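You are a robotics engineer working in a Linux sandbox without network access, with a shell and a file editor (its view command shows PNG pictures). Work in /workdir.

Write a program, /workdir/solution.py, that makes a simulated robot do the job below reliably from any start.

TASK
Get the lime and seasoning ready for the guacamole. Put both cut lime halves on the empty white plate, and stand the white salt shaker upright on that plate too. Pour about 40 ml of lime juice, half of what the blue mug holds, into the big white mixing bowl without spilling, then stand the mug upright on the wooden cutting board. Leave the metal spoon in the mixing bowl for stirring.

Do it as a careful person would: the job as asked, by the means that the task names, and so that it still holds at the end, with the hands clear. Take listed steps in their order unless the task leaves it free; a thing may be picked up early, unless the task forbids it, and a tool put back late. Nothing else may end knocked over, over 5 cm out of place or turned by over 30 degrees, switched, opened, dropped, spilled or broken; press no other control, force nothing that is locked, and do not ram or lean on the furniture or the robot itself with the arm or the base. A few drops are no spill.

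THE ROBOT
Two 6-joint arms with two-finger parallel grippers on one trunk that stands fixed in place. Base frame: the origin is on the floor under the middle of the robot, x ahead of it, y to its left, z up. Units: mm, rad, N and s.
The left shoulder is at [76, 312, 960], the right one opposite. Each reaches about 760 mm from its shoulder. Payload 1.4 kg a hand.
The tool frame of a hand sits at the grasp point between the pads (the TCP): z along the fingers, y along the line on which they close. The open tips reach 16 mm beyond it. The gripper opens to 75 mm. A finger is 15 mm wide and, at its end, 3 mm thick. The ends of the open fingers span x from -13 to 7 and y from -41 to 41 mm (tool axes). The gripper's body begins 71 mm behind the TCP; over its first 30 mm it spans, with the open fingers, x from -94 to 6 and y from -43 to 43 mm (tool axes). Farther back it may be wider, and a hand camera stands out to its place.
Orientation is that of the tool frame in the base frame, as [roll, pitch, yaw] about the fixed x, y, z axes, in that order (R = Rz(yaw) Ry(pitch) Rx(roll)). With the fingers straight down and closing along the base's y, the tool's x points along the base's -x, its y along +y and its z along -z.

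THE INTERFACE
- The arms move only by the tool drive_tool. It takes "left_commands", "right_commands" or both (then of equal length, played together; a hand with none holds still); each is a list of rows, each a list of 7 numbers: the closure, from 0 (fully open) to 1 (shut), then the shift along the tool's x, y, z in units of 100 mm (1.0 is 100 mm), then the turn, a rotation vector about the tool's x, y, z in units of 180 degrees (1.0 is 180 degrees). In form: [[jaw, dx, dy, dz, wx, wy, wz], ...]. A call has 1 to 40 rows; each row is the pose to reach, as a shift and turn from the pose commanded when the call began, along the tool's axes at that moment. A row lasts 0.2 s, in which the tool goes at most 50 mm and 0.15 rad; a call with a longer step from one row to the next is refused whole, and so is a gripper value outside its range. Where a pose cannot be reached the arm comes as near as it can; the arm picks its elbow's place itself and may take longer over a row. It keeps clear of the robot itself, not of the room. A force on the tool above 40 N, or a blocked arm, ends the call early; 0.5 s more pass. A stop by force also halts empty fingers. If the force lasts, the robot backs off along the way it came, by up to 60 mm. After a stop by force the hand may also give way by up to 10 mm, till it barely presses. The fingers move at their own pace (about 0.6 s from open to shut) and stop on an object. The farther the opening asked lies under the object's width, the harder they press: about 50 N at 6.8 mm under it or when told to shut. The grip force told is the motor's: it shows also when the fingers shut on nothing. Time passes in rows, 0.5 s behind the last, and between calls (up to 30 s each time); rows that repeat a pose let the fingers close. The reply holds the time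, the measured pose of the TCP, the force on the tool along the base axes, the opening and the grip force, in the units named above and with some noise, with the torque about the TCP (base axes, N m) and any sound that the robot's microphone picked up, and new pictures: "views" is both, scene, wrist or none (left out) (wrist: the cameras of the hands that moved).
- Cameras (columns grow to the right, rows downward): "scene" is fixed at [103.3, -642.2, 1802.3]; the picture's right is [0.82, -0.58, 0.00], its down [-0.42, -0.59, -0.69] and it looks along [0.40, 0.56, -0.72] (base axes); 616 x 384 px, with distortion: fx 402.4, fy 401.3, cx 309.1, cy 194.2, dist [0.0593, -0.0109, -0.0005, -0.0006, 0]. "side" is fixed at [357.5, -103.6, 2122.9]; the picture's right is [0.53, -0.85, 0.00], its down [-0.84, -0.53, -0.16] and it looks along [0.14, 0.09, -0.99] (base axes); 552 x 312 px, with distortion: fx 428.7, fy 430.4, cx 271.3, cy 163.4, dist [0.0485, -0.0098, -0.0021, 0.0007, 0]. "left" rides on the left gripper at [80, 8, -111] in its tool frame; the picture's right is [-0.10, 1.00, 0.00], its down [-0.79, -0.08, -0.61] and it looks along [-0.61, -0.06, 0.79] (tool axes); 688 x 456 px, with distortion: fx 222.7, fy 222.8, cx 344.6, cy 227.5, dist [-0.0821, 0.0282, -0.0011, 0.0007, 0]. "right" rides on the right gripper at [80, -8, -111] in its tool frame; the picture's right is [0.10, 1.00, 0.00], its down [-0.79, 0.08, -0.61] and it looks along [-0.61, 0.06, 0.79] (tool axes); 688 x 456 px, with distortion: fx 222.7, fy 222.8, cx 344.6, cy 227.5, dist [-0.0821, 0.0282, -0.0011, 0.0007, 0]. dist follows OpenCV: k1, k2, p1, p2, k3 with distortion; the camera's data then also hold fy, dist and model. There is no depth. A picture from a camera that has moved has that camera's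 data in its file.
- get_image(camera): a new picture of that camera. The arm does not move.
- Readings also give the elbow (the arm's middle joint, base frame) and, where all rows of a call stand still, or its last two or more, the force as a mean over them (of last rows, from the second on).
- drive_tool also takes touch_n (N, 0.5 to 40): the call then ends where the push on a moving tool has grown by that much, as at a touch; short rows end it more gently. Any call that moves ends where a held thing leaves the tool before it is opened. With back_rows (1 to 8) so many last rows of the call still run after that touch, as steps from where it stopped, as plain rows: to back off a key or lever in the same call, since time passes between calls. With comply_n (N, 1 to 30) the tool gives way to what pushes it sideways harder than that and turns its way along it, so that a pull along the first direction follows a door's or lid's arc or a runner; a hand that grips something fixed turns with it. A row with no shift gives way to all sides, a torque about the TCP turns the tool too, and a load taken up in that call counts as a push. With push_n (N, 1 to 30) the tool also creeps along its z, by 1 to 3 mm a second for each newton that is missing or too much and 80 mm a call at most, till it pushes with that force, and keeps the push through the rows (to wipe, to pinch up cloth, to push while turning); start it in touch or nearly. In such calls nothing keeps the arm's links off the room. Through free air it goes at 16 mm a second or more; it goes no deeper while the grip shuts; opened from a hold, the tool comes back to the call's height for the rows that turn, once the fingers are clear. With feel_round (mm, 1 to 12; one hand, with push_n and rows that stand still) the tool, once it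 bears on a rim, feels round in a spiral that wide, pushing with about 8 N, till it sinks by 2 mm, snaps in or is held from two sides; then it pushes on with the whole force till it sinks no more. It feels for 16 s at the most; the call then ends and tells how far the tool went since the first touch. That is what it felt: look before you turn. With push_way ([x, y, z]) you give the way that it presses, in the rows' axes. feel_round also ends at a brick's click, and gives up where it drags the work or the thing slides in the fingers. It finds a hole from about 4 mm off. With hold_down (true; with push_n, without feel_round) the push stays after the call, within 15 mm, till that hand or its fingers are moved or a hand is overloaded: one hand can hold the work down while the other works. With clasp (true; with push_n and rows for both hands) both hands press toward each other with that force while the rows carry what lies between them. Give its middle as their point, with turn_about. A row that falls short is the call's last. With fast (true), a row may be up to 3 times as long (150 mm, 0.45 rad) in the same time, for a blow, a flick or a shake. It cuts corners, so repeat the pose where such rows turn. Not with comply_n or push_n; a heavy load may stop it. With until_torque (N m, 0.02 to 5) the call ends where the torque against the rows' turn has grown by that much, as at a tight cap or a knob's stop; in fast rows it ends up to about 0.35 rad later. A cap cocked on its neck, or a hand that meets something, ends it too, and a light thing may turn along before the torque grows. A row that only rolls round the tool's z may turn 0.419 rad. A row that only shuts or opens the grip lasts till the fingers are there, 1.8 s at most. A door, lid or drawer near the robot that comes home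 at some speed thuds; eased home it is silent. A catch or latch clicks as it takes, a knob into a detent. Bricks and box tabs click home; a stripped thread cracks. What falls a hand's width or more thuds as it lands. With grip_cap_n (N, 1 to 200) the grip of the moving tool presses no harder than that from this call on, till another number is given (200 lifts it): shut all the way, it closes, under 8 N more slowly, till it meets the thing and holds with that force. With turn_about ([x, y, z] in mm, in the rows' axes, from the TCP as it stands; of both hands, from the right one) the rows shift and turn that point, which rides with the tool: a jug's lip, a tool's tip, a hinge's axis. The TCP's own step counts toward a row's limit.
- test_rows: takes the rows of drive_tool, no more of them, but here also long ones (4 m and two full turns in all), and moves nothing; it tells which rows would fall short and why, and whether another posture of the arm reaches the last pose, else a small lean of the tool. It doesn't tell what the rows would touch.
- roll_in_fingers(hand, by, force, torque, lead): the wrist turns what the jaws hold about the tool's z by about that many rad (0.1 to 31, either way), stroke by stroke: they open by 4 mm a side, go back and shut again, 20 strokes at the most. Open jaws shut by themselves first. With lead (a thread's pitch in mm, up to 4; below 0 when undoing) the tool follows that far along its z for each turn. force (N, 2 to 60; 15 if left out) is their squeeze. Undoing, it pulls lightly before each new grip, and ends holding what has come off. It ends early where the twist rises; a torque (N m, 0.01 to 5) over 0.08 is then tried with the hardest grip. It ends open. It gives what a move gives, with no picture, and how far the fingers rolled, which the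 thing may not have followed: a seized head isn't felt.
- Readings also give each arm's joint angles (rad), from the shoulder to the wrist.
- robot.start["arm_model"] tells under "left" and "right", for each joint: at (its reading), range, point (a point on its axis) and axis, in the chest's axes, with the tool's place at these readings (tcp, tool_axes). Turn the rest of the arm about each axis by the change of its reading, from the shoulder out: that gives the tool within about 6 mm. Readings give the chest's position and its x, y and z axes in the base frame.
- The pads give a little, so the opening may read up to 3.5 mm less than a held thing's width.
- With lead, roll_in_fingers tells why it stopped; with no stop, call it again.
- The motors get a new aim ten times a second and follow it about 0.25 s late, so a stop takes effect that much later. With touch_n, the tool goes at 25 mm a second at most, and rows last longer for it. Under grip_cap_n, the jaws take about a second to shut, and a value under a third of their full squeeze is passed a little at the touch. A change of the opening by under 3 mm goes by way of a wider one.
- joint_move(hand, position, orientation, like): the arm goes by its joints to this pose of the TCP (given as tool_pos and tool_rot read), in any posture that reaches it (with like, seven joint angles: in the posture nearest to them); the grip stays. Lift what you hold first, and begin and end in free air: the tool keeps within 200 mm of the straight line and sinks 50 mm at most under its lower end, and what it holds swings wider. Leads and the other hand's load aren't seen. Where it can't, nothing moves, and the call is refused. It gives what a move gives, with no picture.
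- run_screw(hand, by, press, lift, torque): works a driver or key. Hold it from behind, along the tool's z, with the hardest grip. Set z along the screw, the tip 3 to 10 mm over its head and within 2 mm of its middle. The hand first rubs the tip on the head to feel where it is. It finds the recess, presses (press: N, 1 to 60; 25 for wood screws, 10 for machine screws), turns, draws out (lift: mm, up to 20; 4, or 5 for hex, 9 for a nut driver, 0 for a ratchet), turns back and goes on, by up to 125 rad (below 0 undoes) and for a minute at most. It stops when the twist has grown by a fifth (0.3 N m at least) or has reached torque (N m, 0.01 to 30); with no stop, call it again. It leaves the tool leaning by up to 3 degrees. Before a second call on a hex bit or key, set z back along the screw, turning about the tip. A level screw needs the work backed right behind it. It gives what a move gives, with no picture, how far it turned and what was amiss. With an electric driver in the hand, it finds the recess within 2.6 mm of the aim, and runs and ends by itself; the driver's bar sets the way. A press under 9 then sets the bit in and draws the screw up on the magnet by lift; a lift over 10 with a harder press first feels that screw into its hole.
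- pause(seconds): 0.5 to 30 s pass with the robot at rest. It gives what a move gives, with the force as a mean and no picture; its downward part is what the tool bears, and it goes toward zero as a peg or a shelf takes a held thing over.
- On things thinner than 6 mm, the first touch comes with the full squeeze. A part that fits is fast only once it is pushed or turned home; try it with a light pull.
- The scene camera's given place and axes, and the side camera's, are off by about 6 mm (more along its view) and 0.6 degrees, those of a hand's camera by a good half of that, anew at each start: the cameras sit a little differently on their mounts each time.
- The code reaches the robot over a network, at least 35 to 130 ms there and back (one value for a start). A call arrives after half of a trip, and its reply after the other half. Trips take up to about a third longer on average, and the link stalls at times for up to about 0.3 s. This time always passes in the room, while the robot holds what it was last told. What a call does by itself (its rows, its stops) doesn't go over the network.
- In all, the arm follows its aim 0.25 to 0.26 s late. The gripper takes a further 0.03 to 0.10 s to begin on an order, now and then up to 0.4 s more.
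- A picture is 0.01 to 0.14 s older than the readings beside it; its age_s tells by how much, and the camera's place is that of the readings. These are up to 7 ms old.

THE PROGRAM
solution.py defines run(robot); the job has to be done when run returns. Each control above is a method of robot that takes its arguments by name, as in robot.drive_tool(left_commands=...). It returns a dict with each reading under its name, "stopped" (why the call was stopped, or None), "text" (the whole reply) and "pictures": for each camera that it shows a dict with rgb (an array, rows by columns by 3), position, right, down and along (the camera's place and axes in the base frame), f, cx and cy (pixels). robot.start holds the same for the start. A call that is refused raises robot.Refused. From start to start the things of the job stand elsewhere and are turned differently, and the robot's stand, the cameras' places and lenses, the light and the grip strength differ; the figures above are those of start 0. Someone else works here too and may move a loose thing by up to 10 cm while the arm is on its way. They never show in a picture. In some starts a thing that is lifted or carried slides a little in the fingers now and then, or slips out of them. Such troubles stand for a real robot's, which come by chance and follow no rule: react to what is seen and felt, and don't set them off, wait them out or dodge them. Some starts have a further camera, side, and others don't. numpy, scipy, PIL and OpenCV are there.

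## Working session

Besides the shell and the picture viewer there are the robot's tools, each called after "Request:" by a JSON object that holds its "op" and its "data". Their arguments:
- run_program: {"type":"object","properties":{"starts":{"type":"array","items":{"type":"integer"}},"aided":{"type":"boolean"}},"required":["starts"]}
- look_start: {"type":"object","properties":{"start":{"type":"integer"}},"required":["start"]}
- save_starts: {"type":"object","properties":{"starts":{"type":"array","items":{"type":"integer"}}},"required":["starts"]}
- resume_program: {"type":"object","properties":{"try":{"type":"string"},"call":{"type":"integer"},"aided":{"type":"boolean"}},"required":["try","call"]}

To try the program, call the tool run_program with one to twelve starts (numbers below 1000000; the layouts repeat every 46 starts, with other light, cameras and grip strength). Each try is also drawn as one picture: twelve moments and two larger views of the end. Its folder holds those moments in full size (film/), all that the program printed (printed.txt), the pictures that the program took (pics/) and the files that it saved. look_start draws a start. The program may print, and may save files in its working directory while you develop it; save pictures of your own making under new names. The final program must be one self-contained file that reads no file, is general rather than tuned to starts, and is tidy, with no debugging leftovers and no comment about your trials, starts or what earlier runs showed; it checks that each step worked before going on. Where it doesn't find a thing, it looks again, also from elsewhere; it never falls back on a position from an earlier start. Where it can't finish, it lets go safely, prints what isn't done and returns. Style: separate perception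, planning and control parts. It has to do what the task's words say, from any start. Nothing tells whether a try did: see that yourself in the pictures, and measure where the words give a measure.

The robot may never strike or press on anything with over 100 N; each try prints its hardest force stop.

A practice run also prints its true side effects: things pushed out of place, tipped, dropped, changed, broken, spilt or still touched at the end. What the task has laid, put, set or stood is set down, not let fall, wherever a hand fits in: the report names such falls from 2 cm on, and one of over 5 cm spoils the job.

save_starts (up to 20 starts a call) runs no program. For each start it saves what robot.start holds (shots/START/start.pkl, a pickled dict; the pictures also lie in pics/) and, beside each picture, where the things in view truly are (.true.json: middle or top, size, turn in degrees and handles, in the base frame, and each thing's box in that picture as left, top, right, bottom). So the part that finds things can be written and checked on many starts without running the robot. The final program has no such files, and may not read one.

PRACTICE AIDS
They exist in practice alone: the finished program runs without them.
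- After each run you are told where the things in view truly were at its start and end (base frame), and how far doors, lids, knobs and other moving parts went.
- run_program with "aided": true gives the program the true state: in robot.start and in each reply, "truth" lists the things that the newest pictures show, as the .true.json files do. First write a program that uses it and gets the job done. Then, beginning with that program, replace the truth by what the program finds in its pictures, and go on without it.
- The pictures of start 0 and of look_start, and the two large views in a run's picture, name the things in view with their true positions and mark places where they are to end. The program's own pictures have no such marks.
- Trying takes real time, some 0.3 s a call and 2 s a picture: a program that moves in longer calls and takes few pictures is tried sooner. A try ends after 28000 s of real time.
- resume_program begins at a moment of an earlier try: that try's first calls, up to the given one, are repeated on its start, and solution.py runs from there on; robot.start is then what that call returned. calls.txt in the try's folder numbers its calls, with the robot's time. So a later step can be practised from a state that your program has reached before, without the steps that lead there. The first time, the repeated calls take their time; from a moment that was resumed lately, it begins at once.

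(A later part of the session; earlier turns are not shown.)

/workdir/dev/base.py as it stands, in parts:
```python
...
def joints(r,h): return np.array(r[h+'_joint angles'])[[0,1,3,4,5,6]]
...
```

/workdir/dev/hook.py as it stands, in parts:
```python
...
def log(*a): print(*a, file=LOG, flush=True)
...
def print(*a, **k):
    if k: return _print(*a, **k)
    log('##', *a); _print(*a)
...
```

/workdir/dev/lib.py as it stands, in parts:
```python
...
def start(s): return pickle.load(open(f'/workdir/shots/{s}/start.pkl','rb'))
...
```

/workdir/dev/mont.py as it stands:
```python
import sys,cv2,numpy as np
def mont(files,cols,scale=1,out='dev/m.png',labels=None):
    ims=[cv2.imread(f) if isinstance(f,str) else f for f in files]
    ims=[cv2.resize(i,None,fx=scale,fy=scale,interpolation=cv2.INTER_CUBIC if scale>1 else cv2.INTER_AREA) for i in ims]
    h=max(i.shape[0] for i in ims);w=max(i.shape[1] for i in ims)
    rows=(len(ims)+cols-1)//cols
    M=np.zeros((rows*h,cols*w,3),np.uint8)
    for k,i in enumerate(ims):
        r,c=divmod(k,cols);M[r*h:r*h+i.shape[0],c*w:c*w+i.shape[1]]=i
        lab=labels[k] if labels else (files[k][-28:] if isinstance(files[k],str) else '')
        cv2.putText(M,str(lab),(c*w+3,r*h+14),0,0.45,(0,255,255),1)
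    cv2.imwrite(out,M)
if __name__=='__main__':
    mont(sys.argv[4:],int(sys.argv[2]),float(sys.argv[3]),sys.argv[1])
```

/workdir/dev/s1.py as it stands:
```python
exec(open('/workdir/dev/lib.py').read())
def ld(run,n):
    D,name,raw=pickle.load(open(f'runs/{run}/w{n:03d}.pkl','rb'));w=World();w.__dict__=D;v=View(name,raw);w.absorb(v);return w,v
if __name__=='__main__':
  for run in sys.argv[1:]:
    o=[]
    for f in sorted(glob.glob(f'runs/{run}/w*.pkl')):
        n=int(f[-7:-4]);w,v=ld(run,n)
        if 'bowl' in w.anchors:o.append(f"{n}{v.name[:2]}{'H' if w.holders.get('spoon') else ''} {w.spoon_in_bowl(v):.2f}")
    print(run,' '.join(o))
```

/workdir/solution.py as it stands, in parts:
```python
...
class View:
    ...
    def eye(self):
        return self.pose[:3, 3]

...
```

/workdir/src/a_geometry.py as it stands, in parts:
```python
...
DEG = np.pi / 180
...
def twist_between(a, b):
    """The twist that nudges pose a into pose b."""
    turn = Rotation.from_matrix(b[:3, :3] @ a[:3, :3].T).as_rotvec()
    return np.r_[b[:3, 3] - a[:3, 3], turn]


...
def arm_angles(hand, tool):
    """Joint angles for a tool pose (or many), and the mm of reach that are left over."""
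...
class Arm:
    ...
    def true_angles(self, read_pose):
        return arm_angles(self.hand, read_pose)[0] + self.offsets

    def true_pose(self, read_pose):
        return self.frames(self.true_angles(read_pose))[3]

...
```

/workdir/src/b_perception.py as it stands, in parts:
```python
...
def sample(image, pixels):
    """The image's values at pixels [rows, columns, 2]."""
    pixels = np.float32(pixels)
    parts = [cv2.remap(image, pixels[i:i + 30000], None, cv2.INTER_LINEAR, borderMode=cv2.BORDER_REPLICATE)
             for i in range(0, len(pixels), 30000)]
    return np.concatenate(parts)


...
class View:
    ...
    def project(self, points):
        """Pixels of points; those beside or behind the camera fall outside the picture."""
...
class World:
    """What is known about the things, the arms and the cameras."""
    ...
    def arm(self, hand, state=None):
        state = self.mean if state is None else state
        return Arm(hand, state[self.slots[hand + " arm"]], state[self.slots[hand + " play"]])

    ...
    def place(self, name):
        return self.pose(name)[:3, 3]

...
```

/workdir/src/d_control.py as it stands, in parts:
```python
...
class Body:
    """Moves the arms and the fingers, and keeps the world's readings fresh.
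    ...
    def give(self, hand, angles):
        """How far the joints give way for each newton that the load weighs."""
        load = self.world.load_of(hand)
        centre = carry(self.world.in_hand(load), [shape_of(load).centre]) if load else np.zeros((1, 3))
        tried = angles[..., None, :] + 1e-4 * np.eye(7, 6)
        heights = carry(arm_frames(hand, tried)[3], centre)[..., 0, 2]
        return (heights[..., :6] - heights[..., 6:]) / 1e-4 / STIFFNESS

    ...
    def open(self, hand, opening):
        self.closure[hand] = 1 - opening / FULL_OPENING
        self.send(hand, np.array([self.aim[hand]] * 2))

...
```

```bash
cd /workdir && export OMP_NUM_THREADS=1; grep "^154\|^177\|^178" runs/014_start138/calls.txt | head -1 | cut -c1-600; sed -n '1,3p' runs/014_start138/calls.txt | cut -c1-200; grep -n '!! stopped' -B3 runs/014_start153/log.txt | grep -v "held\|settled" | cut -c1-140; python - <<'E'
__name__='x'
exec(open('/workdir/dev/s1.py').read())
ims=[];labs=[]
for run,n in [('014_start138',153),('014_start138',155),('014_start138',156),('014_start153',179),('014_start153',180)]:
    w,v=ld(run,n);c=v.project(w.place('mug')[None]+[-40,0,0])[0];d=np.linalg.norm(w.place('bowl')-v.eye);r=260/d*v.focal[0]
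    px=c+np.stack(np.meshgrid(np.linspace(-r,r,450),np.linspace(-r,r,450)),-1)
    ims.append(np.uint8(np.clip(sample(v.rgb,px)[...,::-1]*1.2,0,255)));labs.append(f'{run} {n}')
mont(ims,3,1,labels=labs)
E
```

```text
154 256.9 s drive_tool
1 2.2 s drive_tool
2 4.1 s drive_tool
3 6.3 s drive_tool
326-  see 176 left dtool [-0.9  0.3 -1.9] [0.  0.3 0.1] boa:0.40/0.96 bow:0.70/0.91 mug:0.39/0.94 pla:0.77/0.76 fir:1.00/0.90 sec:1.00/0.95 
328-    call 177 t=310.6 l rows 21 at [ 628.8  321.3 1096.3] p66 lead [ 2.   1.2 61.9] F [6.4, -1.2, -1.6] w 12.6 g 51.3 
329:    !! stopped in row 5 (left hand): the arm was blocked; the commanded pose is now the measured one stops so far: 1 | stopped in row 5 
--
417-  see 218 left dtool [-0.4 -0.  -1.2] [ 0.1  0.2 -0. ] boa:0.28/0.90 bow:0.32/0.76 mug:0.48/0.98 pla:0.53/0.98 sec:0.85/1.00 sal:0.21/0.
419:    !! stopped in row 22 (left hand): the arm was blocked; the commanded pose is now the measured one stops so far: 2 | stopped in row 2
--
507-  see 259 left dtool [-0.9 -0.2 -0.7] [ 0.1  0.2 -0.1] boa:0.25/0.91 bow:0.36/0.69 mug:0.49/0.53 pla:0.53/1.00 sec:1.00/1.00 sal:0.33/0.
509:    !! stopped in row 22 (left hand): the arm was blocked; the commanded pose is now the measured one stops so far: 3 | stopped in row 2
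--
597-  see 300 left dtool [-0.6 -0.2 -0.8] [ 0.1  0.2 -0.1] boa:0.29/0.93 bow:0.30/0.68 mug:0.46/0.88 pla:0.59/0.98 sec:0.88/1.00 sal:0.16/0.
599:    !! stopped in row 22 (left hand): the arm was blocked; the commanded pose is now the measured one stops so far: 4 | stopped in row 2
--
696-  see 345 scene dtool [0. 0. 0.] [0. 0. 0.] boa:0.68/0.93 bow:0.89/0.89 mug:0.59/0.37 pla:1.00/1.00 sec:1.00/0.67 spo:0.93/0.43
698:    !! stopped in row 15 (left hand): the arm was blocked; the commanded pose is now the measured one stops so far: 5 | stopped in row 1
```

View /workdir/dev/m.png

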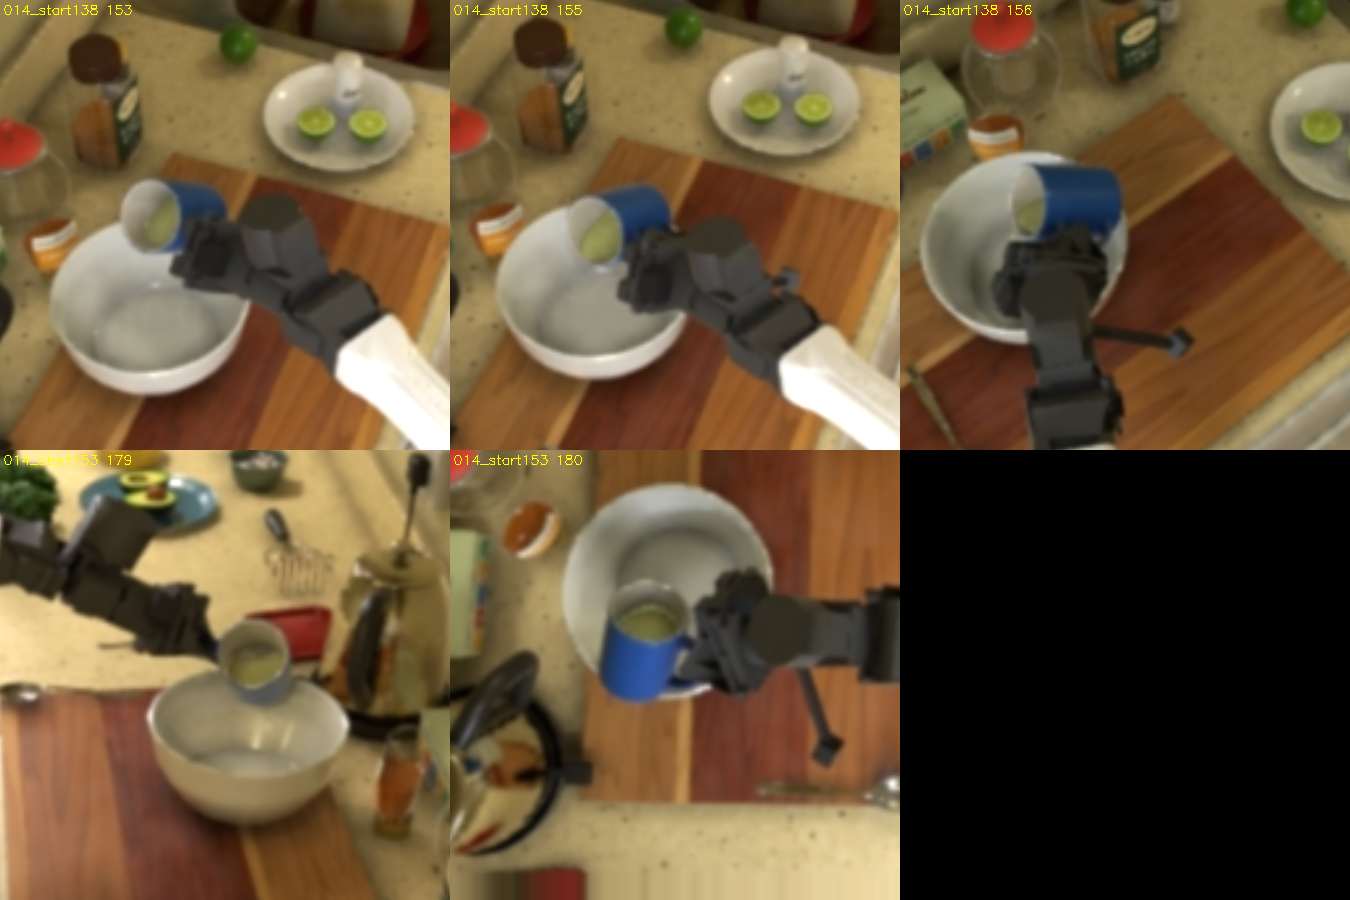

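```bash
cd /workdir && export OMP_NUM_THREADS=1; cat > dev/j1.py <<'E'
exec(open('/workdir/dev/lib.py').read())
def recs(run):
    f=open(f'runs/{run}/joints.pkl','rb');R=[]
    try:
        while 1:R.append(pickle.load(f))
    except EOFError:return R
if __name__=='__main__':
  for run in sys.argv[1:]:
    print(run)
    for c,h,poses,read,q,load,F in recs(run):
        tw=twist_between(read,poses[-1]);d=(arm_angles(h,poses[-1])[0]-arm_angles(h,read)[0])/DEG
        if load=='mug' and np.linalg.norm(tw[:3])>45:print(' ',c,h[0],f'{np.linalg.norm(tw[:3]):.0f}mm {np.linalg.norm(tw[3:]):.3f}rad',d,arm_angles(h,read)[0]/DEG,np.array(F))
E
python dev/j1.py 014_start138 014_start153 014_start145 012_start6 012_start38; grep -rh "blocked" runs/00*/log.txt runs/01[0-3]*/log.txt 2>/dev/null | head -3 | cut -c1-200; grep -m1 '!! stopped' runs/014_start153/log.txt
```

```text
014_start138
  148 l 50mm 0.150rad [-0.1 -1.9 -2.3 -4.2 -0.9 -0.4] [ 30.   -3.1 115.5  -1.   68.4 -10.7] [-1.6 -1.2 -7. ]
  149 l 53mm 0.167rad [-0.  -2.  -2.1 -5.3 -1.  -0.3] [ 30.4  -3.4 114.6  -1.8  68.5 -11.1] [-0.2  0.5 -6.4]
  151 l 52mm 0.149rad [ 0.1 -0.8 -2.5 -5.1  0.1  1. ] [29.9 46.5 41.1 15.4 95.7 50.6] [-13.9   8.5  -9.3]
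014_start153
  177 l 62mm 0.183rad [ 0.  -2.8 -1.2 -6.6  0.4 -0.6] [  3.3  16.8  84.9   8.2  94.1 -51.6] [ 6.4 -1.2 -1.6]
014_start145
  154 r 48mm 0.167rad [-0.2 -2.1 -1.7 -5.4 -1.7 -0.4] [ 22.8   4.  107.8   4.5  54.8 -12. ] [ 0.7  0.7 -4.8]
  156 r 80mm 0.208rad [ 0.2 -3.8 -0.7 -7.3  0.3  0.9] [28.4 46.2 47.1 13.  96.2 56.1] [ 8.7  5.2 -1. ]
  157 r 74mm 0.191rad [ 0.2 -3.5 -0.6 -6.7  0.1  0.6] [28.6 44.5 47.3 11.9 96.7 56.4] [ 8.4  5.5 -0.3]
  160 r 74mm 0.194rad [-0.2 -3.2 -0.7 -7.2 -0.4  0.8] [26.8 40.2 61.5 -1.7 91.4 67. ] [ 7.8  4.3 -2.1]
  161 r 59mm 0.174rad [-0.  -1.3 -1.8 -6.8 -0.1  0.9] [27.1 40.3 60.6 -2.3 92.  67. ] [-3.4 -1.5 -4. ]
  162 r 46mm 0.139rad [-0.2 -1.2 -0.8 -5.9 -0.1  0.8] [26.7 40.9 60.7 -1.3 91.1 67.2] [-3.7 -0.6 -3.3]
  166 r 71mm 0.187rad [-0.1 -3.2 -0.5 -7.  -0.2  1.4] [ 25.9  39.9  72.1 -17.1  90.5  78.1] [ 7.4  4.6 -2.5]
  170 r 65mm 0.173rad [-0.1 -2.6 -0.9 -6.3 -0.3  1.1] [ 25.9  39.7  73.4 -19.7  90.3  80.9] [ 2.6  1.6 -2.9]
  172 r 45mm 0.130rad [ 0.1 -0.9 -1.8 -4.8  0.   0.2] [27.5 39.9 61.1 -2.4 94.1 68.4] [-7.1 -5.1 -5.3]
  177 r 46mm 0.135rad [ 0.2 -0.9 -1.6 -5.2  0.2  0.1] [28.9 43.7 49.7 10.8 97.9 56.3] [-6.5 -3.6 -6.2]
012_start6
  83 l 52mm 0.159rad [-0.2 -2.2 -2.  -4.9 -0.5 -0.3] [ 31.    5.1 109.1   2.5  80.3   2.8] [-0.2  0.2 -7.5]
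  84 l 58mm 0.185rad [-0.1 -2.5 -1.4 -6.6 -0.3 -0.3] [ 31.    5.  108.3   1.6  80.3   2.7] [ 0.2  0.1 -6.1]
  86 l 55mm 0.163rad [-0.1 -1.2 -2.1 -6.1 -0.4  1. ] [25.3 47.9 42.9 18.1 83.2 54.8] [-8.1  3.7 -6.2]
  89 l 70mm 0.190rad [-0.1 -3.2 -0.3 -7.5 -0.3  1.2] [24.  44.9 56.   1.  79.  67.1] [ 4.1 -2.8 -2.8]
  93 l 68mm 0.180rad [ 0.  -2.9 -0.7 -6.8  0.1  1.2] [ 23.8  42.1  68.9 -14.7  81.   80.1] [ 5.9 -2.9 -4. ]
  94 l 64mm 0.176rad [-0.1 -2.6 -0.6 -7.  -0.4  1.4] [ 23.8  42.   69.2 -15.6  80.7  81.7] [ 4.8 -2.  -3.7]
  96 l 47mm 0.138rad [ 0.3 -1.5 -0.7 -5.6  0.5  0.6] [26.5 44.3 50.1  9.4 86.4 55.6] [-7.2  4.2 -6.9]
  97 l 55mm 0.159rad [ 0.3 -2.3 -1.3 -5.5  0.5 -0.3] [44.1 25.  85.2  0.8 88.3  6.2] [ 4.  -4.8 -2.3]
012_start38
  87 r 51mm 0.154rad [ 0.4 -2.2 -2.1 -4.4  1.3  0.2] [ 45.4  12.6  94.   13.4 110.6  10.6] [ 0.7 -1.1 -6.6]
  88 r 55mm 0.174rad [ 0.  -2.4 -1.5 -6.   0.8 -0.1] [ 45.9  12.3  93.   12.6 111.3  11. ] [ 0.4  0.  -6. ]
  90 r 68mm 0.187rad [-0.2 -2.9 -1.  -6.7 -0.2 -0.8] [ 17.1  33.   65.    8.8  89.  -53.3] [ 7.3  1.2 -1.5]
  93 r 69mm 0.189rad [ 0.2 -3.  -0.8 -7.   0.3 -0.9] [ 17.6  28.9  78.1  -7.5  90.3 -64.9] [ 7.3  2.1 -2.5]
  97 r 61mm 0.174rad [ 0.2 -2.3 -0.8 -6.8  0.2 -1.1] [ 18.8  28.1  87.6 -21.6  92.2 -76.1] [ 4.9  2.2 -2.1]
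  98 r 58mm 0.167rad [ 0.2 -2.  -1.1 -6.4  0.3 -1. ] [ 18.9  28.1  88.6 -23.5  92.3 -77.9] [ 4.9  0.8 -2.4]
  100 r 48mm 0.138rad [-0.2 -0.9 -2.1 -4.9 -0.  -0.1] [ 15.6  30.3  69.    4.3  84.2 -54.4] [-5.  -1.4 -6.1]
    !! stopped in row 5 (left hand): the arm was blocked; the commanded pose is now the measured one stops so far: 1 | stopped in row 5 (left hand): the arm was blocked; the commanded pose is now the measured one
```

```bash
cd /workdir && export OMP_NUM_THREADS=1; python - <<'E'
__name__='x'
exec(open('/workdir/dev/j1.py').read())
r=[x for x in recs('014_start153') if x[0]==177][0]
aim=r[2][-1]
src='''import numpy as np
from scipy.spatial.transform import Rotation as R
np.set_printoptions(precision=1,suppress=True,linewidth=200)
AIM=np.array(%r)
def rp(r):
    p=np.eye(4);p[:3,3]=r['left_tool_pos'];p[:3,:3]=R.from_euler('xyz',r['left_tool_rot']).as_matrix();return p
def run(robot):
    S=dict(aim=AIM,read=rp(robot.start),t=robot.start['t'])
    def go(label,ds,rolls=None):
        a=S['aim'];rolls=np.zeros(len(ds)) if rolls is None else rolls
        rows=[[1.0,*(a[:3,:3].T@np.array(d,float)/100),0,0,w/180] for d,w in zip(ds,rolls)]
        r=robot.drive_tool(left_commands=rows);g=a.copy();g[:3,3]+=ds[-1];g[:3,:3]=a[:3,:3]@R.from_rotvec([0,0,np.radians(rolls[-1])]).as_matrix()
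        m=rp(r);e=R.from_matrix(g[:3,:3]@m[:3,:3].T).magnitude()
        print(label,'dt %%.1f'%%(r['t']-S['t']),'moved',m[:3,3]-S['read'][:3,3],'lead %%.0f %%.3f'%%(np.linalg.norm(g[:3,3]-m[:3,3]),e),'z %%.0f'%%m[2,3],(r['stopped'] or '')[:18])
        S['read']=m;S['t']=r['t'];S['aim']=g
        if r['stopped']:
            S['aim']=m;r=robot.pause(seconds=0.5);print('   then z',r['left_tool_pos'][2]);return False
        return True
    def line(d,n,rep=0):return [np.array(d,float)*k/n for k in range(1,n+1)]+[np.array(d,float)]*rep
    def test(label,ds,rolls=None):
        if not go(label,ds,rolls):
            go('  restore',line([0,0,1200-S['read'][2,3]+40],4))
    go('up100',line([0,0,100],4))
    test('still1',line([0,0,0],1));test('still2',line([0,0,0],2));test('still6',line([0,0,0],6))
    test('up3/5',line([0,0,3],5));test('up10/3+1',line([0,0,10],3,1));test('up10/3+5',line([0,0,10],3,5))
    test('down20/3+1',line([0,0,-20],3,1));test('down20/3+5',line([0,0,-20],3,5))
    test('up20/20',line([0,0,20],20));test('out40/4+5',line([40,0,0],4,5));test('up20/20',line([0,0,20],20));test('still6',line([0,0,0],6))
    test('roll5/10',line([0,0,0],10),np.linspace(.5,5,10));test('roll-5/10',line([0,0,0],10),-np.linspace(.5,5,10))
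    test('in40/4+5',line([-40,0,0],4,5));test('down40/20',line([0,0,-40],20))
'''%(aim.tolist(),)
open('solution.py','w').write(src)
E
```

```text
(no output)
```

Request:
{"op": "resume_program", "data": {"try": "014_start153", "call": 177}}

```text
start 153: the program ran to its end; ended at 344 s after 17 calls; force stops 0; side effects: mug tipped; mug is still touched; picture: runs/015_start153/film.png
truly, at the start (base frame, mm): lime half middle [568.0, 66.0, 948.0], turned -180.0 degrees; side plate top [577.0, -173.0, 921.0], turned -91.0 degrees; lime half middle [504.0, 72.0, 948.0], turned -140.0 degrees; salt shaker middle [674.0, 96.0, 980.0], turned -177.0 degrees; mug middle [454.0, 272.0, 982.0], turned -94.0 degrees; mixing bowl middle [660.0, 240.0, 983.0], turned 180.0 degrees; cutting board top [574.0, 210.0, 935.0], turned 180.0 degrees; spoon middle [471.0, 451.0, 944.0], turned 180.0 degrees; side plate middle [577.0, -173.0, 925.0], turned -91.0 degrees; dishwasher start button middle [362.0, 260.0, 825.0], slid to -0.0 (shut 0.0, open 2.0); cutting board middle [574.0, 210.0, 925.0], turned -179.0 degrees; red onion middle [380.0, 850.0, 948.0], turned 180.0 degrees; fork middle [615.0, 605.0, 926.0], turned -3.0 degrees
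truly, at the end (base frame, mm): lime half middle [600.0, -138.0, 935.0], turned -173.0 degrees; side plate top [577.0, -173.0, 921.0], turned -91.0 degrees; lime half middle [531.0, -171.0, 935.0], turned -170.0 degrees; salt shaker middle [585.0, -198.0, 967.0], turned 137.0 degrees; mug middle [666.0, 302.0, 1156.0], turned 153.0 degrees; mixing bowl middle [660.0, 240.0, 983.0], turned 180.0 degrees; cutting board top [574.0, 210.0, 935.0], turned -180.0 degrees; spoon middle [471.0, 451.0, 944.0], turned 180.0 degrees; cutting board middle [574.0, 211.0, 925.0], turned -179.0 degrees; kettle lid middle [867.0, 436.0, 1110.0], turned to -0.0 degrees (shut 0.0, open 82.0); kettle switch middle [757.0, 438.0, 953.0], turned to 0.0 degrees (shut 0.0, open 14.0); electric kettle middle [849.0, 405.0, 1025.0], turned -120.0 degrees; honey bottle middle [820.0, 178.0, 981.0], turned 55.0 degrees; lid middle [820.0, 178.0, 925.0], turned 55.0 degrees; tea box lid middle [922.0, 250.0, 983.0], turned to -0.0 degrees (shut 0.0, open 100.0); kettle base middle [868.0, 438.0, 926.0], turned -120.0 degrees
truly, parts that move: dishwasher start button slides from 0 (shut) to 2 (open) mm: -0 at the start, -0 to -0 on the way, -0 at the end; dishwasher door turns from 0 (shut) to 88 (open) degrees: -0 at the start, -0 to -0 on the way, -0 at the end; kettle switch turns from 0 (shut) to 14 (open) degrees: 0 at the start, 0 to 0 on the way, 0 at the end; kettle lid turns from 0 (shut) to 82 (open) degrees: -0 at the start, -0 to -0 on the way, -0 at the end; tea box lid turns from 0 (shut) to 100 (open) degrees: -0 at the start, -0 to -0 on the way, -0 at the end
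up100 dt 1.4 moved [  0.6  -0.1 116.9] lead 43 0.136 z 1234 
still1 dt 0.7 moved [0.  0.1 0.3] lead 43 0.136 z 1235 
still2 dt 1.0 moved [0. 0. 0.] lead 43 0.136 z 1235 
still6 dt 1.8 moved [0.  0.1 0.1] lead 43 0.136 z 1235 
up3/5 dt 1.5 moved [ 1.1 -0.2  1.8] lead 44 0.136 z 1237 
up10/3+1 dt 1.4 moved [-0.6 -0.2 12.2] lead 42 0.132 z 1249 
up10/3+5 dt 2.2 moved [ 0.7 -0.1 12.3] lead 40 0.129 z 1261 
down20/3+1 dt 1.3 moved [  2.5   0.3 -26.9] lead 47 0.147 z 1234 
down20/3+5 dt 2.2 moved [  0.2  -0.5 -32.2] lead 59 0.171 z 1202 
up20/20 dt 4.7 moved [-4.  -0.1 35.8] lead 43 0.135 z 1238 
out40/4+5 dt 1.3 moved [28.5 -0.2 11.1] lead 34 0.104 z 1249 
up20/20 dt 1.6 moved [  5.5  -0.3 -25. ] lead 77 0.168 z 1224 
still6 dt 1.8 moved [ 0.8  0.1 -4.8] lead 82 0.181 z 1219 
roll5/10 dt 2.5 moved [-1.5  0.7  9.4] lead 73 0.162 z 1228 
roll-5/10 dt 2.6 moved [-0.9 -0.3 -4.9] lead 78 0.176 z 1224 
in40/4+5 dt 2.4 moved [-39.3  -0.2   5. ] lead 73 0.167 z 1229 
down40/20 dt 4.5 moved [ -1.5   0.2 -42.8] lead 76 0.170 z 1186
```

```bash
cd /workdir && python - <<'E'
s=open('solution.py').read()
i=s.index("    go('up100'")
s=s[:i]+'''    test('still2',line([0,0,0],2));test('still6',line([0,0,0],6))
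    test('down3/4+1',line([0,0,-3],4,1));test('down3/4+1',line([0,0,-3],4,1));test('up6/4+1',line([0,0,6],4,1));test('up6/4+1',line([0,0,6],4,1));test('up6/4+1',line([0,0,6],4,1))
    test('up6/4+1',line([0,0,6],4,1));test('down20/4+4',line([0,0,-20],4,4));test('still6',line([0,0,0],6))
'''
s=s.replace("def run(robot):","def run(robot):\n    print(robot.start['text'][:900])").replace("(r['stopped'] or '')[:18]","(r['stopped'] or '')[:18],np.array(r['left_force'])")
open('solution.py','w').write(s)
E
sed -n 326,329p runs/014_start153/log.txt | cut -c1-200
```

```text
  see 176 left dtool [-0.9  0.3 -1.9] [0.  0.3 0.1] boa:0.40/0.96 bow:0.70/0.91 mug:0.39/0.94 pla:0.77/0.76 fir:1.00/0.90 sec:1.00/0.95 sal:0.65/0.58
    held mug foot [454.1 142.9 990. ] tilt 1.5 moved [ 0.2 -0.1 -2.5] [ 0.   0.1 -0.4]
    call 177 t=310.6 l rows 21 at [ 628.8  321.3 1096.3] p66 lead [ 2.   1.2 61.9] F [6.4, -1.2, -1.6] w 12.6 g 51.3 
    !! stopped in row 5 (left hand): the arm was blocked; the commanded pose is now the measured one stops so far: 1 | stopped in row 5 (left hand): the arm was blocked; the commanded pose is now the 
```

Request:
{"op": "resume_program", "data": {"try": "014_start153", "call": 177}}

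```text
start 153: the program ran to its end; ended at 325 s after 10 calls; force stops 0; side effects: mug tipped; mug is still touched; picture: runs/016_start153/film.png
truly, at the start (base frame, mm): lime half middle [568.0, 66.0, 948.0], turned -180.0 degrees; side plate top [577.0, -173.0, 921.0], turned -91.0 degrees; lime half middle [504.0, 72.0, 948.0], turned -140.0 degrees; salt shaker middle [674.0, 96.0, 980.0], turned -177.0 degrees; mug middle [454.0, 272.0, 982.0], turned -94.0 degrees; mixing bowl middle [660.0, 240.0, 983.0], turned 180.0 degrees; cutting board top [574.0, 210.0, 935.0], turned 180.0 degrees; spoon middle [471.0, 451.0, 944.0], turned 180.0 degrees; side plate middle [577.0, -173.0, 925.0], turned -91.0 degrees; dishwasher start button middle [362.0, 260.0, 825.0], slid to -0.0 (shut 0.0, open 2.0); cutting board middle [574.0, 210.0, 925.0], turned -179.0 degrees; red onion middle [380.0, 850.0, 948.0], turned 180.0 degrees; fork middle [615.0, 605.0, 926.0], turned -3.0 degrees
truly, at the end (base frame, mm): lime half middle [600.0, -138.0, 935.0], turned -173.0 degrees; side plate top [577.0, -173.0, 921.0], turned -91.0 degrees; lime half middle [531.0, -171.0, 935.0], turned -170.0 degrees; salt shaker middle [585.0, -198.0, 967.0], turned 137.0 degrees; mug middle [672.0, 301.0, 1090.0], turned 154.0 degrees; mixing bowl middle [660.0, 240.0, 983.0], turned 180.0 degrees; cutting board top [574.0, 210.0, 935.0], turned -180.0 degrees; spoon middle [471.0, 451.0, 944.0], turned 180.0 degrees; cutting board middle [574.0, 211.0, 925.0], turned -179.0 degrees; kettle switch middle [757.0, 438.0, 953.0], turned to 0.0 degrees (shut 0.0, open 14.0); honey bottle middle [820.0, 178.0, 981.0], turned 55.0 degrees; electric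 kettle middle [849.0, 405.0, 1025.0], turned -120.0 degrees; kettle lid middle [867.0, 436.0, 1110.0], turned to -0.0 degrees (shut 0.0, open 82.0); lid middle [820.0, 178.0, 925.0], turned 55.0 degrees; kettle base middle [868.0, 438.0, 926.0], turned -120.0 degrees; tea box lid middle [922.0, 250.0, 983.0], turned to -0.0 degrees (shut 0.0, open 100.0)
truly, parts that move: dishwasher start button slides from 0 (shut) to 2 (open) mm: -0 at the start, -0 to -0 on the way, -0 at the end; kettle switch turns from 0 (shut) to 14 (open) degrees: 0 at the start, 0 to 0 on the way, 0 at the end; kettle lid turns from 0 (shut) to 82 (open) degrees: -0 at the start, -0 to -0 on the way, -0 at the end; tea box lid turns from 0 (shut) to 100 (open) degrees: -0 at the start, -0 to -0 on the way, -0 at the end
t: 308.7
left_tool_pos: [624.3, 314.8, 1117.5]
left_tool_rot: [1.986, 0.602, 1.836]
left_force: [7.2, -0.8, -0.5]
left_torque: [0.04, 0.27, 0.04]
left_width: 12.8
left_gripper_force: 50.9
left_joint angles: [0.056, 0.291, 0.0, 1.482, 0.138, 1.644, -0.902]
left_elbow: [151.7, 294.5, 1214.0]
right_tool_pos: [268.6, -379.1, 1141.2]
right_tool_rot: [-3.126, 0.537, 3.123]
right_force: [0.7, 0.4, -0.8]
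right_torque: [-0.02, -0.02, -0.06]
right_width: 60.1
right_gripper_force: 0.0
right_joint angles: [-0.44, -0.284, 0.0, 1.419, 1.503, 1.375, -0.365]
right_elbow: [11.9, -277.4, 1213.1]
left joints allow a turn about the tool's z of: [1.047, -2.967]
chest position: [0.2, -0.0, 959.9]
chest axes: [[1.0, 0.0, -0.0001], [0.0, 1.0, 0.0], [0.0001, 0.0, 1.0]]
still2 dt 0.9 moved [0.  0.1 0. ] lead 60 0.177 z 1118  [ 6.2 -0.7 -2.2]
still6 dt 1.8 moved [-0.1  0.   0. ] lead 60 0.177 z 1118  [ 6.1 -0.6 -2. ]
down3/4+1 dt 1.6 moved [-0.3 -0.3 -0.2] lead 58 0.171 z 1117  [ 4.8 -1.3 -2.1]
down3/4+1 dt 1.5 moved [-0.2  0.  -1.6] lead 56 0.168 z 1116  [ 5.9 -0.8 -0.4]
up6/4+1 dt 1.6 moved [ 0.1 -0.3  0.8] lead 61 0.167 z 1116  [-2.2  0.  -7.4]
up6/4+1 dt 1.5 moved [ 0.  -0.1  8. ] lead 59 0.163 z 1124  [-1.5 -0.7 -6.9]
up6/4+1 dt 1.6 moved [ 0.3  0.3 10.5] lead 55 0.154 z 1135  [-2.8  0.  -6.5]
up6/4+1 dt 1.6 moved [-0.5 -0.2  6.2] lead 55 0.155 z 1141  [-2.8  0.  -7. ]
down20/4+4 dt 2.2 moved [  0.   -0.3 -21.9] lead 57 0.167 z 1119  [ 5.3 -0.7 -1.1]
still6 dt 1.7 moved [-0.1  0.   0. ] lead 57 0.167 z 1119  [ 6.2  0.4 -2. ]
```

```bash
cd /workdir && python - <<'E'
s=open('solution.py').read()
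i=s.index("def run(robot):")
s=s[:i]+'''def run(robot):
    S=dict(aim=AIM,read=rp(robot.start));rng=np.random.default_rng(1);out=[]
    def go(g,n,rep=1):
        a=S['aim'];d=a[:3,:3].T@(g[:3,3]-a[:3,3]);w=R.from_matrix(a[:3,:3].T@g[:3,:3]).as_rotvec()
        rows=[[1.0,*(d*k/n/100),*(w*k/n/np.pi)] for k in list(range(1,n+1))+[n]*rep]
        r=robot.drive_tool(left_commands=rows);m=rp(r);e=R.from_matrix(g[:3,:3]@m[:3,:3].T).magnitude()
        out.append('c%+.0f m%.0f L%.0f %.2f%s%s'%((g-a)[2,3],np.linalg.norm(m[:3,3]-S['read'][:3,3]),np.linalg.norm(g[:3,3]-m[:3,3]),e,' BLOCK'+r['stopped'][14:17] if r['stopped'] else '',' OUT' if 'out of reach' in r['text'] else ''))
        S['read']=m;S['aim']=m if r['stopped'] else g
        return not r['stopped']
    def at(d,w=(0,0,0)):
        g=AIM.copy();g[:3,3]+=d;g[:3,:3]=R.from_rotvec(np.radians(w)).as_matrix()@g[:3,:3];return g
    for base,turn in (([0,0,40],0),([35,0,40],-12),([70,0,30],-20)):
        out.append('\\n');go(at(base,(0,turn,0)),6)
        for k in range(22):
            if not go(at(base+rng.normal(size=3)*[3,3,9],np.array([0,turn,0])+rng.normal(size=3)*1.2),4):go(at(base,(0,turn,0)),6)
    print(' | '.join(out))
'''
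open('solution.py','w').write(s)
E
```

```text
(no output)
```

Request:
{"op": "resume_program", "data": {"try": "014_start153", "call": 177}}

```text
start 153: the program ran to its end; ended at 558 s after 116 calls; force stops 0; side effects: mug tipped; mug is still touched; picture: runs/017_start153/film.png
truly, at the start (base frame, mm): lime half middle [568.0, 66.0, 948.0], turned -180.0 degrees; side plate top [577.0, -173.0, 921.0], turned -91.0 degrees; lime half middle [504.0, 72.0, 948.0], turned -140.0 degrees; salt shaker middle [674.0, 96.0, 980.0], turned -177.0 degrees; mug middle [454.0, 272.0, 982.0], turned -94.0 degrees; mixing bowl middle [660.0, 240.0, 983.0], turned 180.0 degrees; cutting board top [574.0, 210.0, 935.0], turned 180.0 degrees; spoon middle [471.0, 451.0, 944.0], turned 180.0 degrees; side plate middle [577.0, -173.0, 925.0], turned -91.0 degrees; dishwasher start button middle [362.0, 260.0, 825.0], slid to -0.0 (shut 0.0, open 2.0); cutting board middle [574.0, 210.0, 925.0], turned -179.0 degrees; red onion middle [380.0, 850.0, 948.0], turned 180.0 degrees; fork middle [615.0, 605.0, 926.0], turned -3.0 degrees
truly, at the end (base frame, mm): lime half middle [600.0, -138.0, 935.0], turned -173.0 degrees; side plate top [577.0, -173.0, 921.0], turned -91.0 degrees; lime half middle [531.0, -171.0, 935.0], turned -170.0 degrees; salt shaker middle [585.0, -198.0, 967.0], turned 137.0 degrees; mug middle [757.0, 303.0, 1116.0], turned 150.0 degrees; mixing bowl middle [660.0, 240.0, 983.0], turned 180.0 degrees; cutting board top [574.0, 210.0, 935.0], turned -180.0 degrees; spoon middle [471.0, 451.0, 944.0], turned 180.0 degrees; kettle lid middle [867.0, 436.0, 1110.0], turned to -0.0 degrees (shut 0.0, open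 82.0); kettle switch middle [757.0, 438.0, 953.0], turned to 0.0 degrees (shut 0.0, open 14.0); electric kettle middle [849.0, 405.0, 1025.0], turned -120.0 degrees; honey bottle middle [820.0, 178.0, 981.0], turned 55.0 degrees; tea box lid middle [922.0, 250.0, 983.0], turned to -0.0 degrees (shut 0.0, open 100.0); cutting board middle [574.0, 211.0, 925.0], turned -179.0 degrees; lid middle [820.0, 178.0, 925.0], turned 55.0 degrees; kettle base middle [868.0, 438.0, 926.0], turned -120.0 degrees
truly, parts that move: dishwasher start button slides from 0 (shut) to 2 (open) mm: -0 at the start, -0 to -0 on the way, -0 at the end; kettle switch turns from 0 (shut) to 14 (open) degrees: 0 at the start, 0 to 0 on the way, 0 at the end; kettle lid turns from 0 (shut) to 82 (open) degrees: -0 at the start, -0 to -0 on the way, -0 at the end; tea box lid turns from 0 (shut) to 100 (open) degrees: -0 at the start, -0 to -0 on the way, -0 at the end
 m38 L62 0.18 BLOCK 5  | c+70 m47 L24 0.04 | 
 | c+0 m42 L51 0.17 BLOCK 7  | c+49 m19 L68 0.19 BLOCK 5  | c+69 m5 L74 0.20 BLOCK 7  | c+64 m9 L71 0.19 BLOCK 5  | c+81 m7 L76 0.20 BLOCK 7  | c+74 m5 L78 0.21 BLOCK 5  | c+80 m6 L74 0.21 BLOCK 7  | c+65 m7 L70 0.20 BLOCK 5  | c+80 m6 L76 0.20 BLOCK 7  | c+56 m12 L67 0.19 BLOCK 5  | c+86 m14 L73 0.20 BLOCK 7  | c+79 m7 L72 0.19 BLOCK 5  | c+66 m6 L70 0.20 BLOCK 7  | c+69 m2 L69 0.19 BLOCK 5  | c+69 m7 L77 0.21 BLOCK 7  | c+71 m5 L71 0.20 BLOCK 5  | c+76 m5 L75 0.20 BLOCK 7  | c+67 m6 L72 0.19 BLOCK 5  | c+81 m6 L75 0.20 BLOCK 7  | c+61 m9 L70 0.19 BLOCK 5  | c+84 m8 L77 0.20 BLOCK 7  | c+77 m12 L67 0.18 BLOCK 5  | c+67 m3 L70 0.19 BLOCK 7  | c+86 m10 L76 0.21 BLOCK 5  | c+59 m12 L71 0.19 BLOCK 7  | c+60 m8 L68 0.19 BLOCK 5  | c+79 m9 L72 0.20 BLOCK 7  | c+70 m5 L72 0.20 BLOCK 5  |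 c+74 m3 L76 0.20 BLOCK 7  | c+73 m2 L73 0.20 BLOCK 5  | c+76 m2 L76 0.20 BLOCK 7  | c+70 m3 L68 0.19 BLOCK 5  | c+74 m1 L74 0.20 BLOCK 7  | c+77 m8 L72 0.20 BLOCK 5  | c+68 m6 L69 0.20 BLOCK 7  | c+56 m13 L69 0.19 BLOCK 5  | c+81 m10 L72 0.19 BLOCK 7  | c+74 m1 L75 0.20 BLOCK 5  | c+73 m5 L73 0.20 BLOCK 7  | c+69 m8 L66 0.19 BLOCK 5  | c+69 m3 L70 0.19 BLOCK 7  | c+76 m4 L76 0.20 BLOCK 5  | c+69 m8 L77 0.21 BLOCK 7  | c+69 m5 L70 0.19 BLOCK 5  | c+77 m8 L73 0.20 BLOCK 7  | 
 | c+63 m63 L12 0.04 | c+0 m3 L12 0.03 | c-22 m59 L49 0.17 BLOCK 5  | c+71 m6 L76 0.20 BLOCK 7  | c+60 m6 L66 0.18 BLOCK 5  | c+82 m1 L82 0.21 BLOCK 7  | c+73 m2 L75 0.20 BLOCK 5  | c+83 m3 L80 0.21 BLOCK 7  | c+72 m4 L75 0.20 BLOCK 5  | c+83 m3 L81 0.22 BLOCK 7  | c+74 m4 L78 0.20 BLOCK 5  | c+85 m6 L80 0.21 BLOCK 7  | c+76 m4 L79 0.21 BLOCK 5  | c+83 m2 L82 0.21 BLOCK 7  | c+84 m55 L30 0.07 | c-6 m52 L76 0.20 BLOCK 5  | c+78 m2 L79 0.20 BLOCK 7  | c+78 m6 L77 0.21 BLOCK 5  | c+77 m5 L74 0.20 BLOCK 7  | c+65 m7 L70 0.19 BLOCK 5  | c+78 m5 L82 0.21 BLOCK 7  | c+86 m12 L76 0.21 BLOCK 5  | c+71 m5 L76 0.20 BLOCK 7  | c+55 m6 L61 0.16 BLOCK 5  | c+81 m4 L79 0.20 BLOCK 7  | c+81 m5 L84 0.23 BLOCK 5  | c+82 m6 L77 0.20 BLOCK 7  | c+76 m3 L80 0.21 BLOCK 5  | c+80 m2 L81 0.21 BLOCK 7  | c+88 m3 L86 0.23 BLOCK 5  | c+78 m2 L80 0.21 BLOCK 7  | c+73 m2 L73 0.19 BLOCK 5  | c+79 m5 L84 0.22 BLOCK 7  | c+88 m1 L87 0.22 BLOCK 5  | c+83 m7 L78 0.20 BLOCK 7  | c+66 m5 L69 0.18 BLOCK 5  | c+81 m3 L81 0.21 BLOCK 7  | c+81 m2 L81 0.21 BLOCK 5  | c+80 m4 L83 0.22 BLOCK 7  | c+82 m6 L78 0.21 BLOCK 5  | c+79 m9 L71 0.20 BLOCK 7  | c+70 m10 L79 0.20 BLOCK 5  | c+80 m4 L77 0.20 BLOCK 7
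```

```bash
cd /workdir && head -c 1000 runs/017_start153/printed.txt; echo; sed -n '1,40p' runs/017_start153/calls.txt | tr '\n' ';' | cut -c1-100; tail -120 runs/017_start153/calls.txt | head -50 | awk '{printf "%s:%s ", $1,$2}'
```

```text
 | c+40 m53 L47 0.14 | c+3 m5 L46 0.14 | c+0 m7 L53 0.16 | c-8 m12 L57 0.17 | c+4 m16 L46 0.14 | c-2 m14 L58 0.18 | c-2 m13 L46 0.14 | c+5 m9 L60 0.18 | c-2 m1 L59 0.16 | c+4 m18 L45 0.14 | c+5 m35 L86 0.28 BLOCK 5  | c+77 m14 L64 0.18 BLOCK 7  | c+55 m9 L65 0.19 BLOCK 5  | c+73 m7 L68 0.19 BLOCK 7  | c+52 m9 L62 0.19 BLOCK 5  | c+76 m13 L64 0.18 BLOCK 7  | c+66 m5 L62 0.17 BLOCK 5  | c+59 m4 L63 0.19 BLOCK 7  | c+69 m43 L29 0.06 | c-13 m4 L15 0.03 | c+5 m8 L13 0.03 | c-12 m23 L24 0.05 | c+24 m26 L21 0.04 | c-17 m3 L7 0.02 | c-0 m17 L23 0.04 | c-16 m6 L10 0.02 | c+15 m38 L62 0.18 BLOCK 5  | c+70 m47 L24 0.04 | 
 | c+0 m42 L51 0.17 BLOCK 7  | c+49 m19 L68 0.19 BLOCK 5  | c+69 m5 L74 0.20 BLOCK 7  | c+64 m9 L71 0.19 BLOCK 5  | c+81 m7 L76 0.20 BLOCK 7  | c+74 m5 L78 0.21 BLOCK 5  | c+80 m6 L74 0.21 BLOCK 7  | c+65 m7 L70 0.20 BLOCK 5  | c+80 m6 L76 0.20 BLOCK 7  | c+56 m12 L67 0.19 BLOCK 5  | c+86 m14 L73 0.20 BLOCK 7  | c+79 m7 L72 0.19 BLOCK 5  | c+66 m6 L70 0.20 BLOCK 7  | c+69 m2 L6
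1 2.3 s drive_tool;2 4.0 s drive_tool;3 6.0 s drive_tool;4 6.1 s get_image;5 6.2 s get_image;6 6.3 s
174:302.4 175:305.0 176:305.0 177:308.7 178:310.6 179:312.2 180:313.8 181:315.3 182:316.9 183:318.5 184:320.1 185:321.6 186:323.2 187:324.8 188:326.8 189:329.3 190:331.4 191:333.9 192:335.9 193:338.4 194:340.4 195:342.9 196:344.5 197:346.1 198:347.6 199:349.2 200:350.8 201:352.3 202:354.0 203:355.6 204:357.6 205:359.6 206:362.1 207:364.1 208:366.6 209:368.7 210:371.1 211:373.2 212:375.7 213:377.7 214:380.2 215:382.3 216:384.8 217:386.8 218:389.3 219:391.4 220:393.9 221:395.9 222:398.4 223:400.5 
```

```bash
cd /workdir && export OMP_NUM_THREADS=1; cat > dev/j2.py <<'E'
__name__='x'
exec(open('/workdir/dev/j1.py').read())
for run in sys.argv[1:]:
    print(run);ws=sorted(int(f[-7:-4]) for f in glob.glob(f'runs/{run}/w*.pkl'));o=[]
    for c,h,poses,read,q,load,F in recs(run):
        if load!='mug':continue
        n=min([k for k in ws if k>c] or [ws[-1]]);w=World();w.__dict__=pickle.load(open(f'runs/{run}/w{n:03d}.pkl','rb'))[0]
        tw=twist_between(w.arm(h).true_pose(read),poses[-1]);t0=twist_between(read,poses[-1])
        o.append((np.linalg.norm(tw[:3]),c,h[0],np.linalg.norm(tw[3:]),np.linalg.norm(t0[:3]),w.arm(h).offsets/DEG))
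    for a,c,h,b,d,off in sorted(o,key=lambda x:-x[0])[:3]:print(f'  {c} {h} true lead {a:.0f} {b:.3f} read lead {d:.0f}',off)
E
python dev/j2.py 014_start138 014_start153 014_start145 014_start164 012_start6 012_start38
```

```text
014_start138
  151 l true lead 72 0.215 read lead 52 [-0.5  0.7  0.1  3.4 -1.2  1.6]
  149 l true lead 71 0.243 read lead 53 [-0.5  0.7  0.1  3.3 -1.2  1.5]
  148 l true lead 67 0.227 read lead 50 [-0.5  0.7  0.1  3.3 -1.2  1.5]
014_start153
  177 l true lead 82 0.254 read lead 62 [-0.3  0.5  0.5  3.6 -0.  -0. ]
  358 l true lead 67 0.166 read lead 43 [-0.1  0.9  0.4  3.8  0.1  0.1]
  359 l true lead 65 0.165 read lead 41 [-0.1  0.9  0.4  3.8  0.1  0.1]
014_start145
  156 r true lead 85 0.243 read lead 80 [-0.1  0.8 -0.8  1.3 -0.5 -3.7]
  160 r true lead 81 0.232 read lead 74 [-0.2  0.8 -0.9  1.5 -0.8 -3.8]
  157 r true lead 79 0.226 read lead 74 [-0.1  0.8 -0.8  1.3 -0.5 -3.7]
014_start164
  106 l true lead 63 0.197 read lead 55 [-0.3  0.2 -0.1  1.7 -0.9 -0.4]
  103 l true lead 60 0.190 read lead 55 [-0.3  0.   0.1  1.5 -0.9 -0.3]
  116 l true lead 50 0.154 read lead 43 [-0.3  0.1 -0.1  1.7 -0.9 -0.4]
012_start6
  89 l true lead 64 0.180 read lead 70 [ 0.   0.7 -0.6 -2.9 -0.4 -5.9]
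  93 l true lead 61 0.174 read lead 68 [-0.   0.7 -0.6 -2.9 -0.5 -5.9]
  94 l true lead 57 0.172 read lead 64 [-0.   0.7 -0.6 -2.9 -0.5 -5.9]
012_start38
  93 r true lead 82 0.233 read lead 69 [ 0.   0.4 -0.7  2.7 -0.8  1.5]
  90 r true lead 78 0.224 read lead 68 [-0.   0.4 -0.6  2.6 -1.   1.4]
  97 r true lead 73 0.214 read lead 61 [ 0.   0.4 -0.7  2.7 -0.8  1.5]
```

```bash
cd /workdir && export OMP_NUM_THREADS=1; cat > dev/j3.py <<'E'
__name__='x'
exec(open('/workdir/dev/j1.py').read())
np.set_printoptions(precision=2)
for run in sys.argv[1:]:
    ws=sorted(int(f[-7:-4]) for f in glob.glob(f'runs/{run}/w*.pkl'));D={};prev={};bad={int(l.split()[1]) for l in open(f'runs/{run}/log.txt') if 0}
    for c,h,poses,read,q,load,F in recs(run):
        qs=arm_angles(h,poses)[0];qr=arm_angles(h,read)[0];e=(qs[-1]-qr)/DEG
        if len(qs)>4 and load in(None,'mug'):
            d=(qs[-1]-qs[max(0,len(qs)-6)])/DEG;g=np.zeros(6)
            if load:
                n=min([k for k in ws if k>c] or [ws[-1]]);w=World();w.__dict__=pickle.load(open(f'runs/{run}/w{n:03d}.pkl','rb'))[0]
                if w.holders.get('mug')!=h or w.place('mug')[2]<960:continue
                b=Body.__new__(Body);b.world=w;g=b.give(h,w.arm(h).true_angles(read))*3.1/DEG
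            D.setdefault((h,load),[]).append((e,d,g))
    for k,L in D.items():
        e,d,g=map(np.array,zip(*L));o=[]
        for j in (1,2,3):
            m=np.abs(d[:,j])>1.0;s=np.sign(d[m,j])
            if m.sum()<3 or abs(s.mean())==1:o.append('   -   ');continue
            A=np.c_[s,g[m,j] if k[1] else np.ones(m.sum())];x=np.linalg.lstsq(A,e[m,j],rcond=None)[0];o.append(f'f{x[0]:.2f} k{x[1]:.2f} r{np.std(A@x-e[m,j]):.2f} n{m.sum()}')
        if len(L)>4:print(run,k,' | '.join(o))
E
python dev/j3.py 014_start138 014_start153 014_start145 014_start164 012_start6 012_start38
```

```text
014_start138 ('left', None) f0.55 k0.00 r0.05 n6 | f0.46 k0.15 r0.20 n5 | f0.46 k-0.25 r0.18 n6
014_start138 ('right', None) f0.57 k-0.20 r0.32 n20 | f0.31 k0.20 r0.43 n18 | f0.50 k-0.14 r0.32 n19
014_start138 ('left', 'mug') f0.80 k0.78 r0.32 n4 |    -    | f0.45 k0.47 r2.50 n4
014_start153 ('left', None) f1.14 k0.26 r1.91 n30 | f1.83 k-1.47 r2.57 n33 | f2.23 k5.39 r2.24 n57
014_start153 ('right', None) f0.57 k-0.08 r0.34 n21 | f0.31 k0.16 r0.65 n19 | f0.27 k-0.21 r0.50 n22
014_start153 ('left', 'mug') f0.34 k0.82 r0.83 n36 | f0.62 k3.25 r1.16 n31 | f0.75 k-0.47 r1.92 n41
014_start145 ('left', None) f0.53 k0.03 r0.27 n9 | f0.38 k0.05 r0.25 n10 | f0.52 k-0.06 r0.29 n11
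014_start145 ('right', None) f0.59 k-0.06 r0.27 n27 | f0.39 k-0.10 r0.27 n21 | f0.44 k-0.04 r0.27 n27
014_start145 ('right', 'mug') f1.07 k1.37 r0.40 n6 | f0.56 k1.03 r0.12 n8 | f0.64 k1.17 r0.51 n11
014_start164 ('left', None) f0.59 k-0.03 r0.25 n28 | f0.28 k0.06 r0.34 n31 | f0.38 k0.00 r0.34 n31
014_start164 ('left', 'mug') f0.39 k1.37 r0.32 n6 | f0.59 k1.18 r0.25 n9 | f0.77 k1.17 r0.40 n10
012_start6 ('left', None) f0.46 k-0.21 r0.42 n28 | f0.34 k-0.28 r0.76 n29 | f0.49 k0.09 r0.47 n29
012_start6 ('right', None) f0.67 k-0.17 r0.40 n14 | f0.33 k0.27 r0.31 n12 | f0.47 k-0.09 r0.17 n14
012_start6 ('left', 'mug') f0.61 k1.23 r0.14 n4 | f0.41 k1.01 r0.54 n6 | f0.61 k1.22 r0.53 n6
012_start38 ('left', None) f0.74 k0.43 r0.32 n6 | f0.72 k-0.53 r0.44 n5 | f0.33 k0.16 r0.23 n6
012_start38 ('right', None) f0.60 k0.09 r0.40 n17 | f0.53 k-0.12 r0.26 n14 | f0.41 k0.01 r0.28 n18
012_start38 ('right', 'mug') f0.76 k1.26 r0.40 n6 | f0.68 k1.23 r0.16 n6 | f0.80 k1.16 r0.30 n9
```

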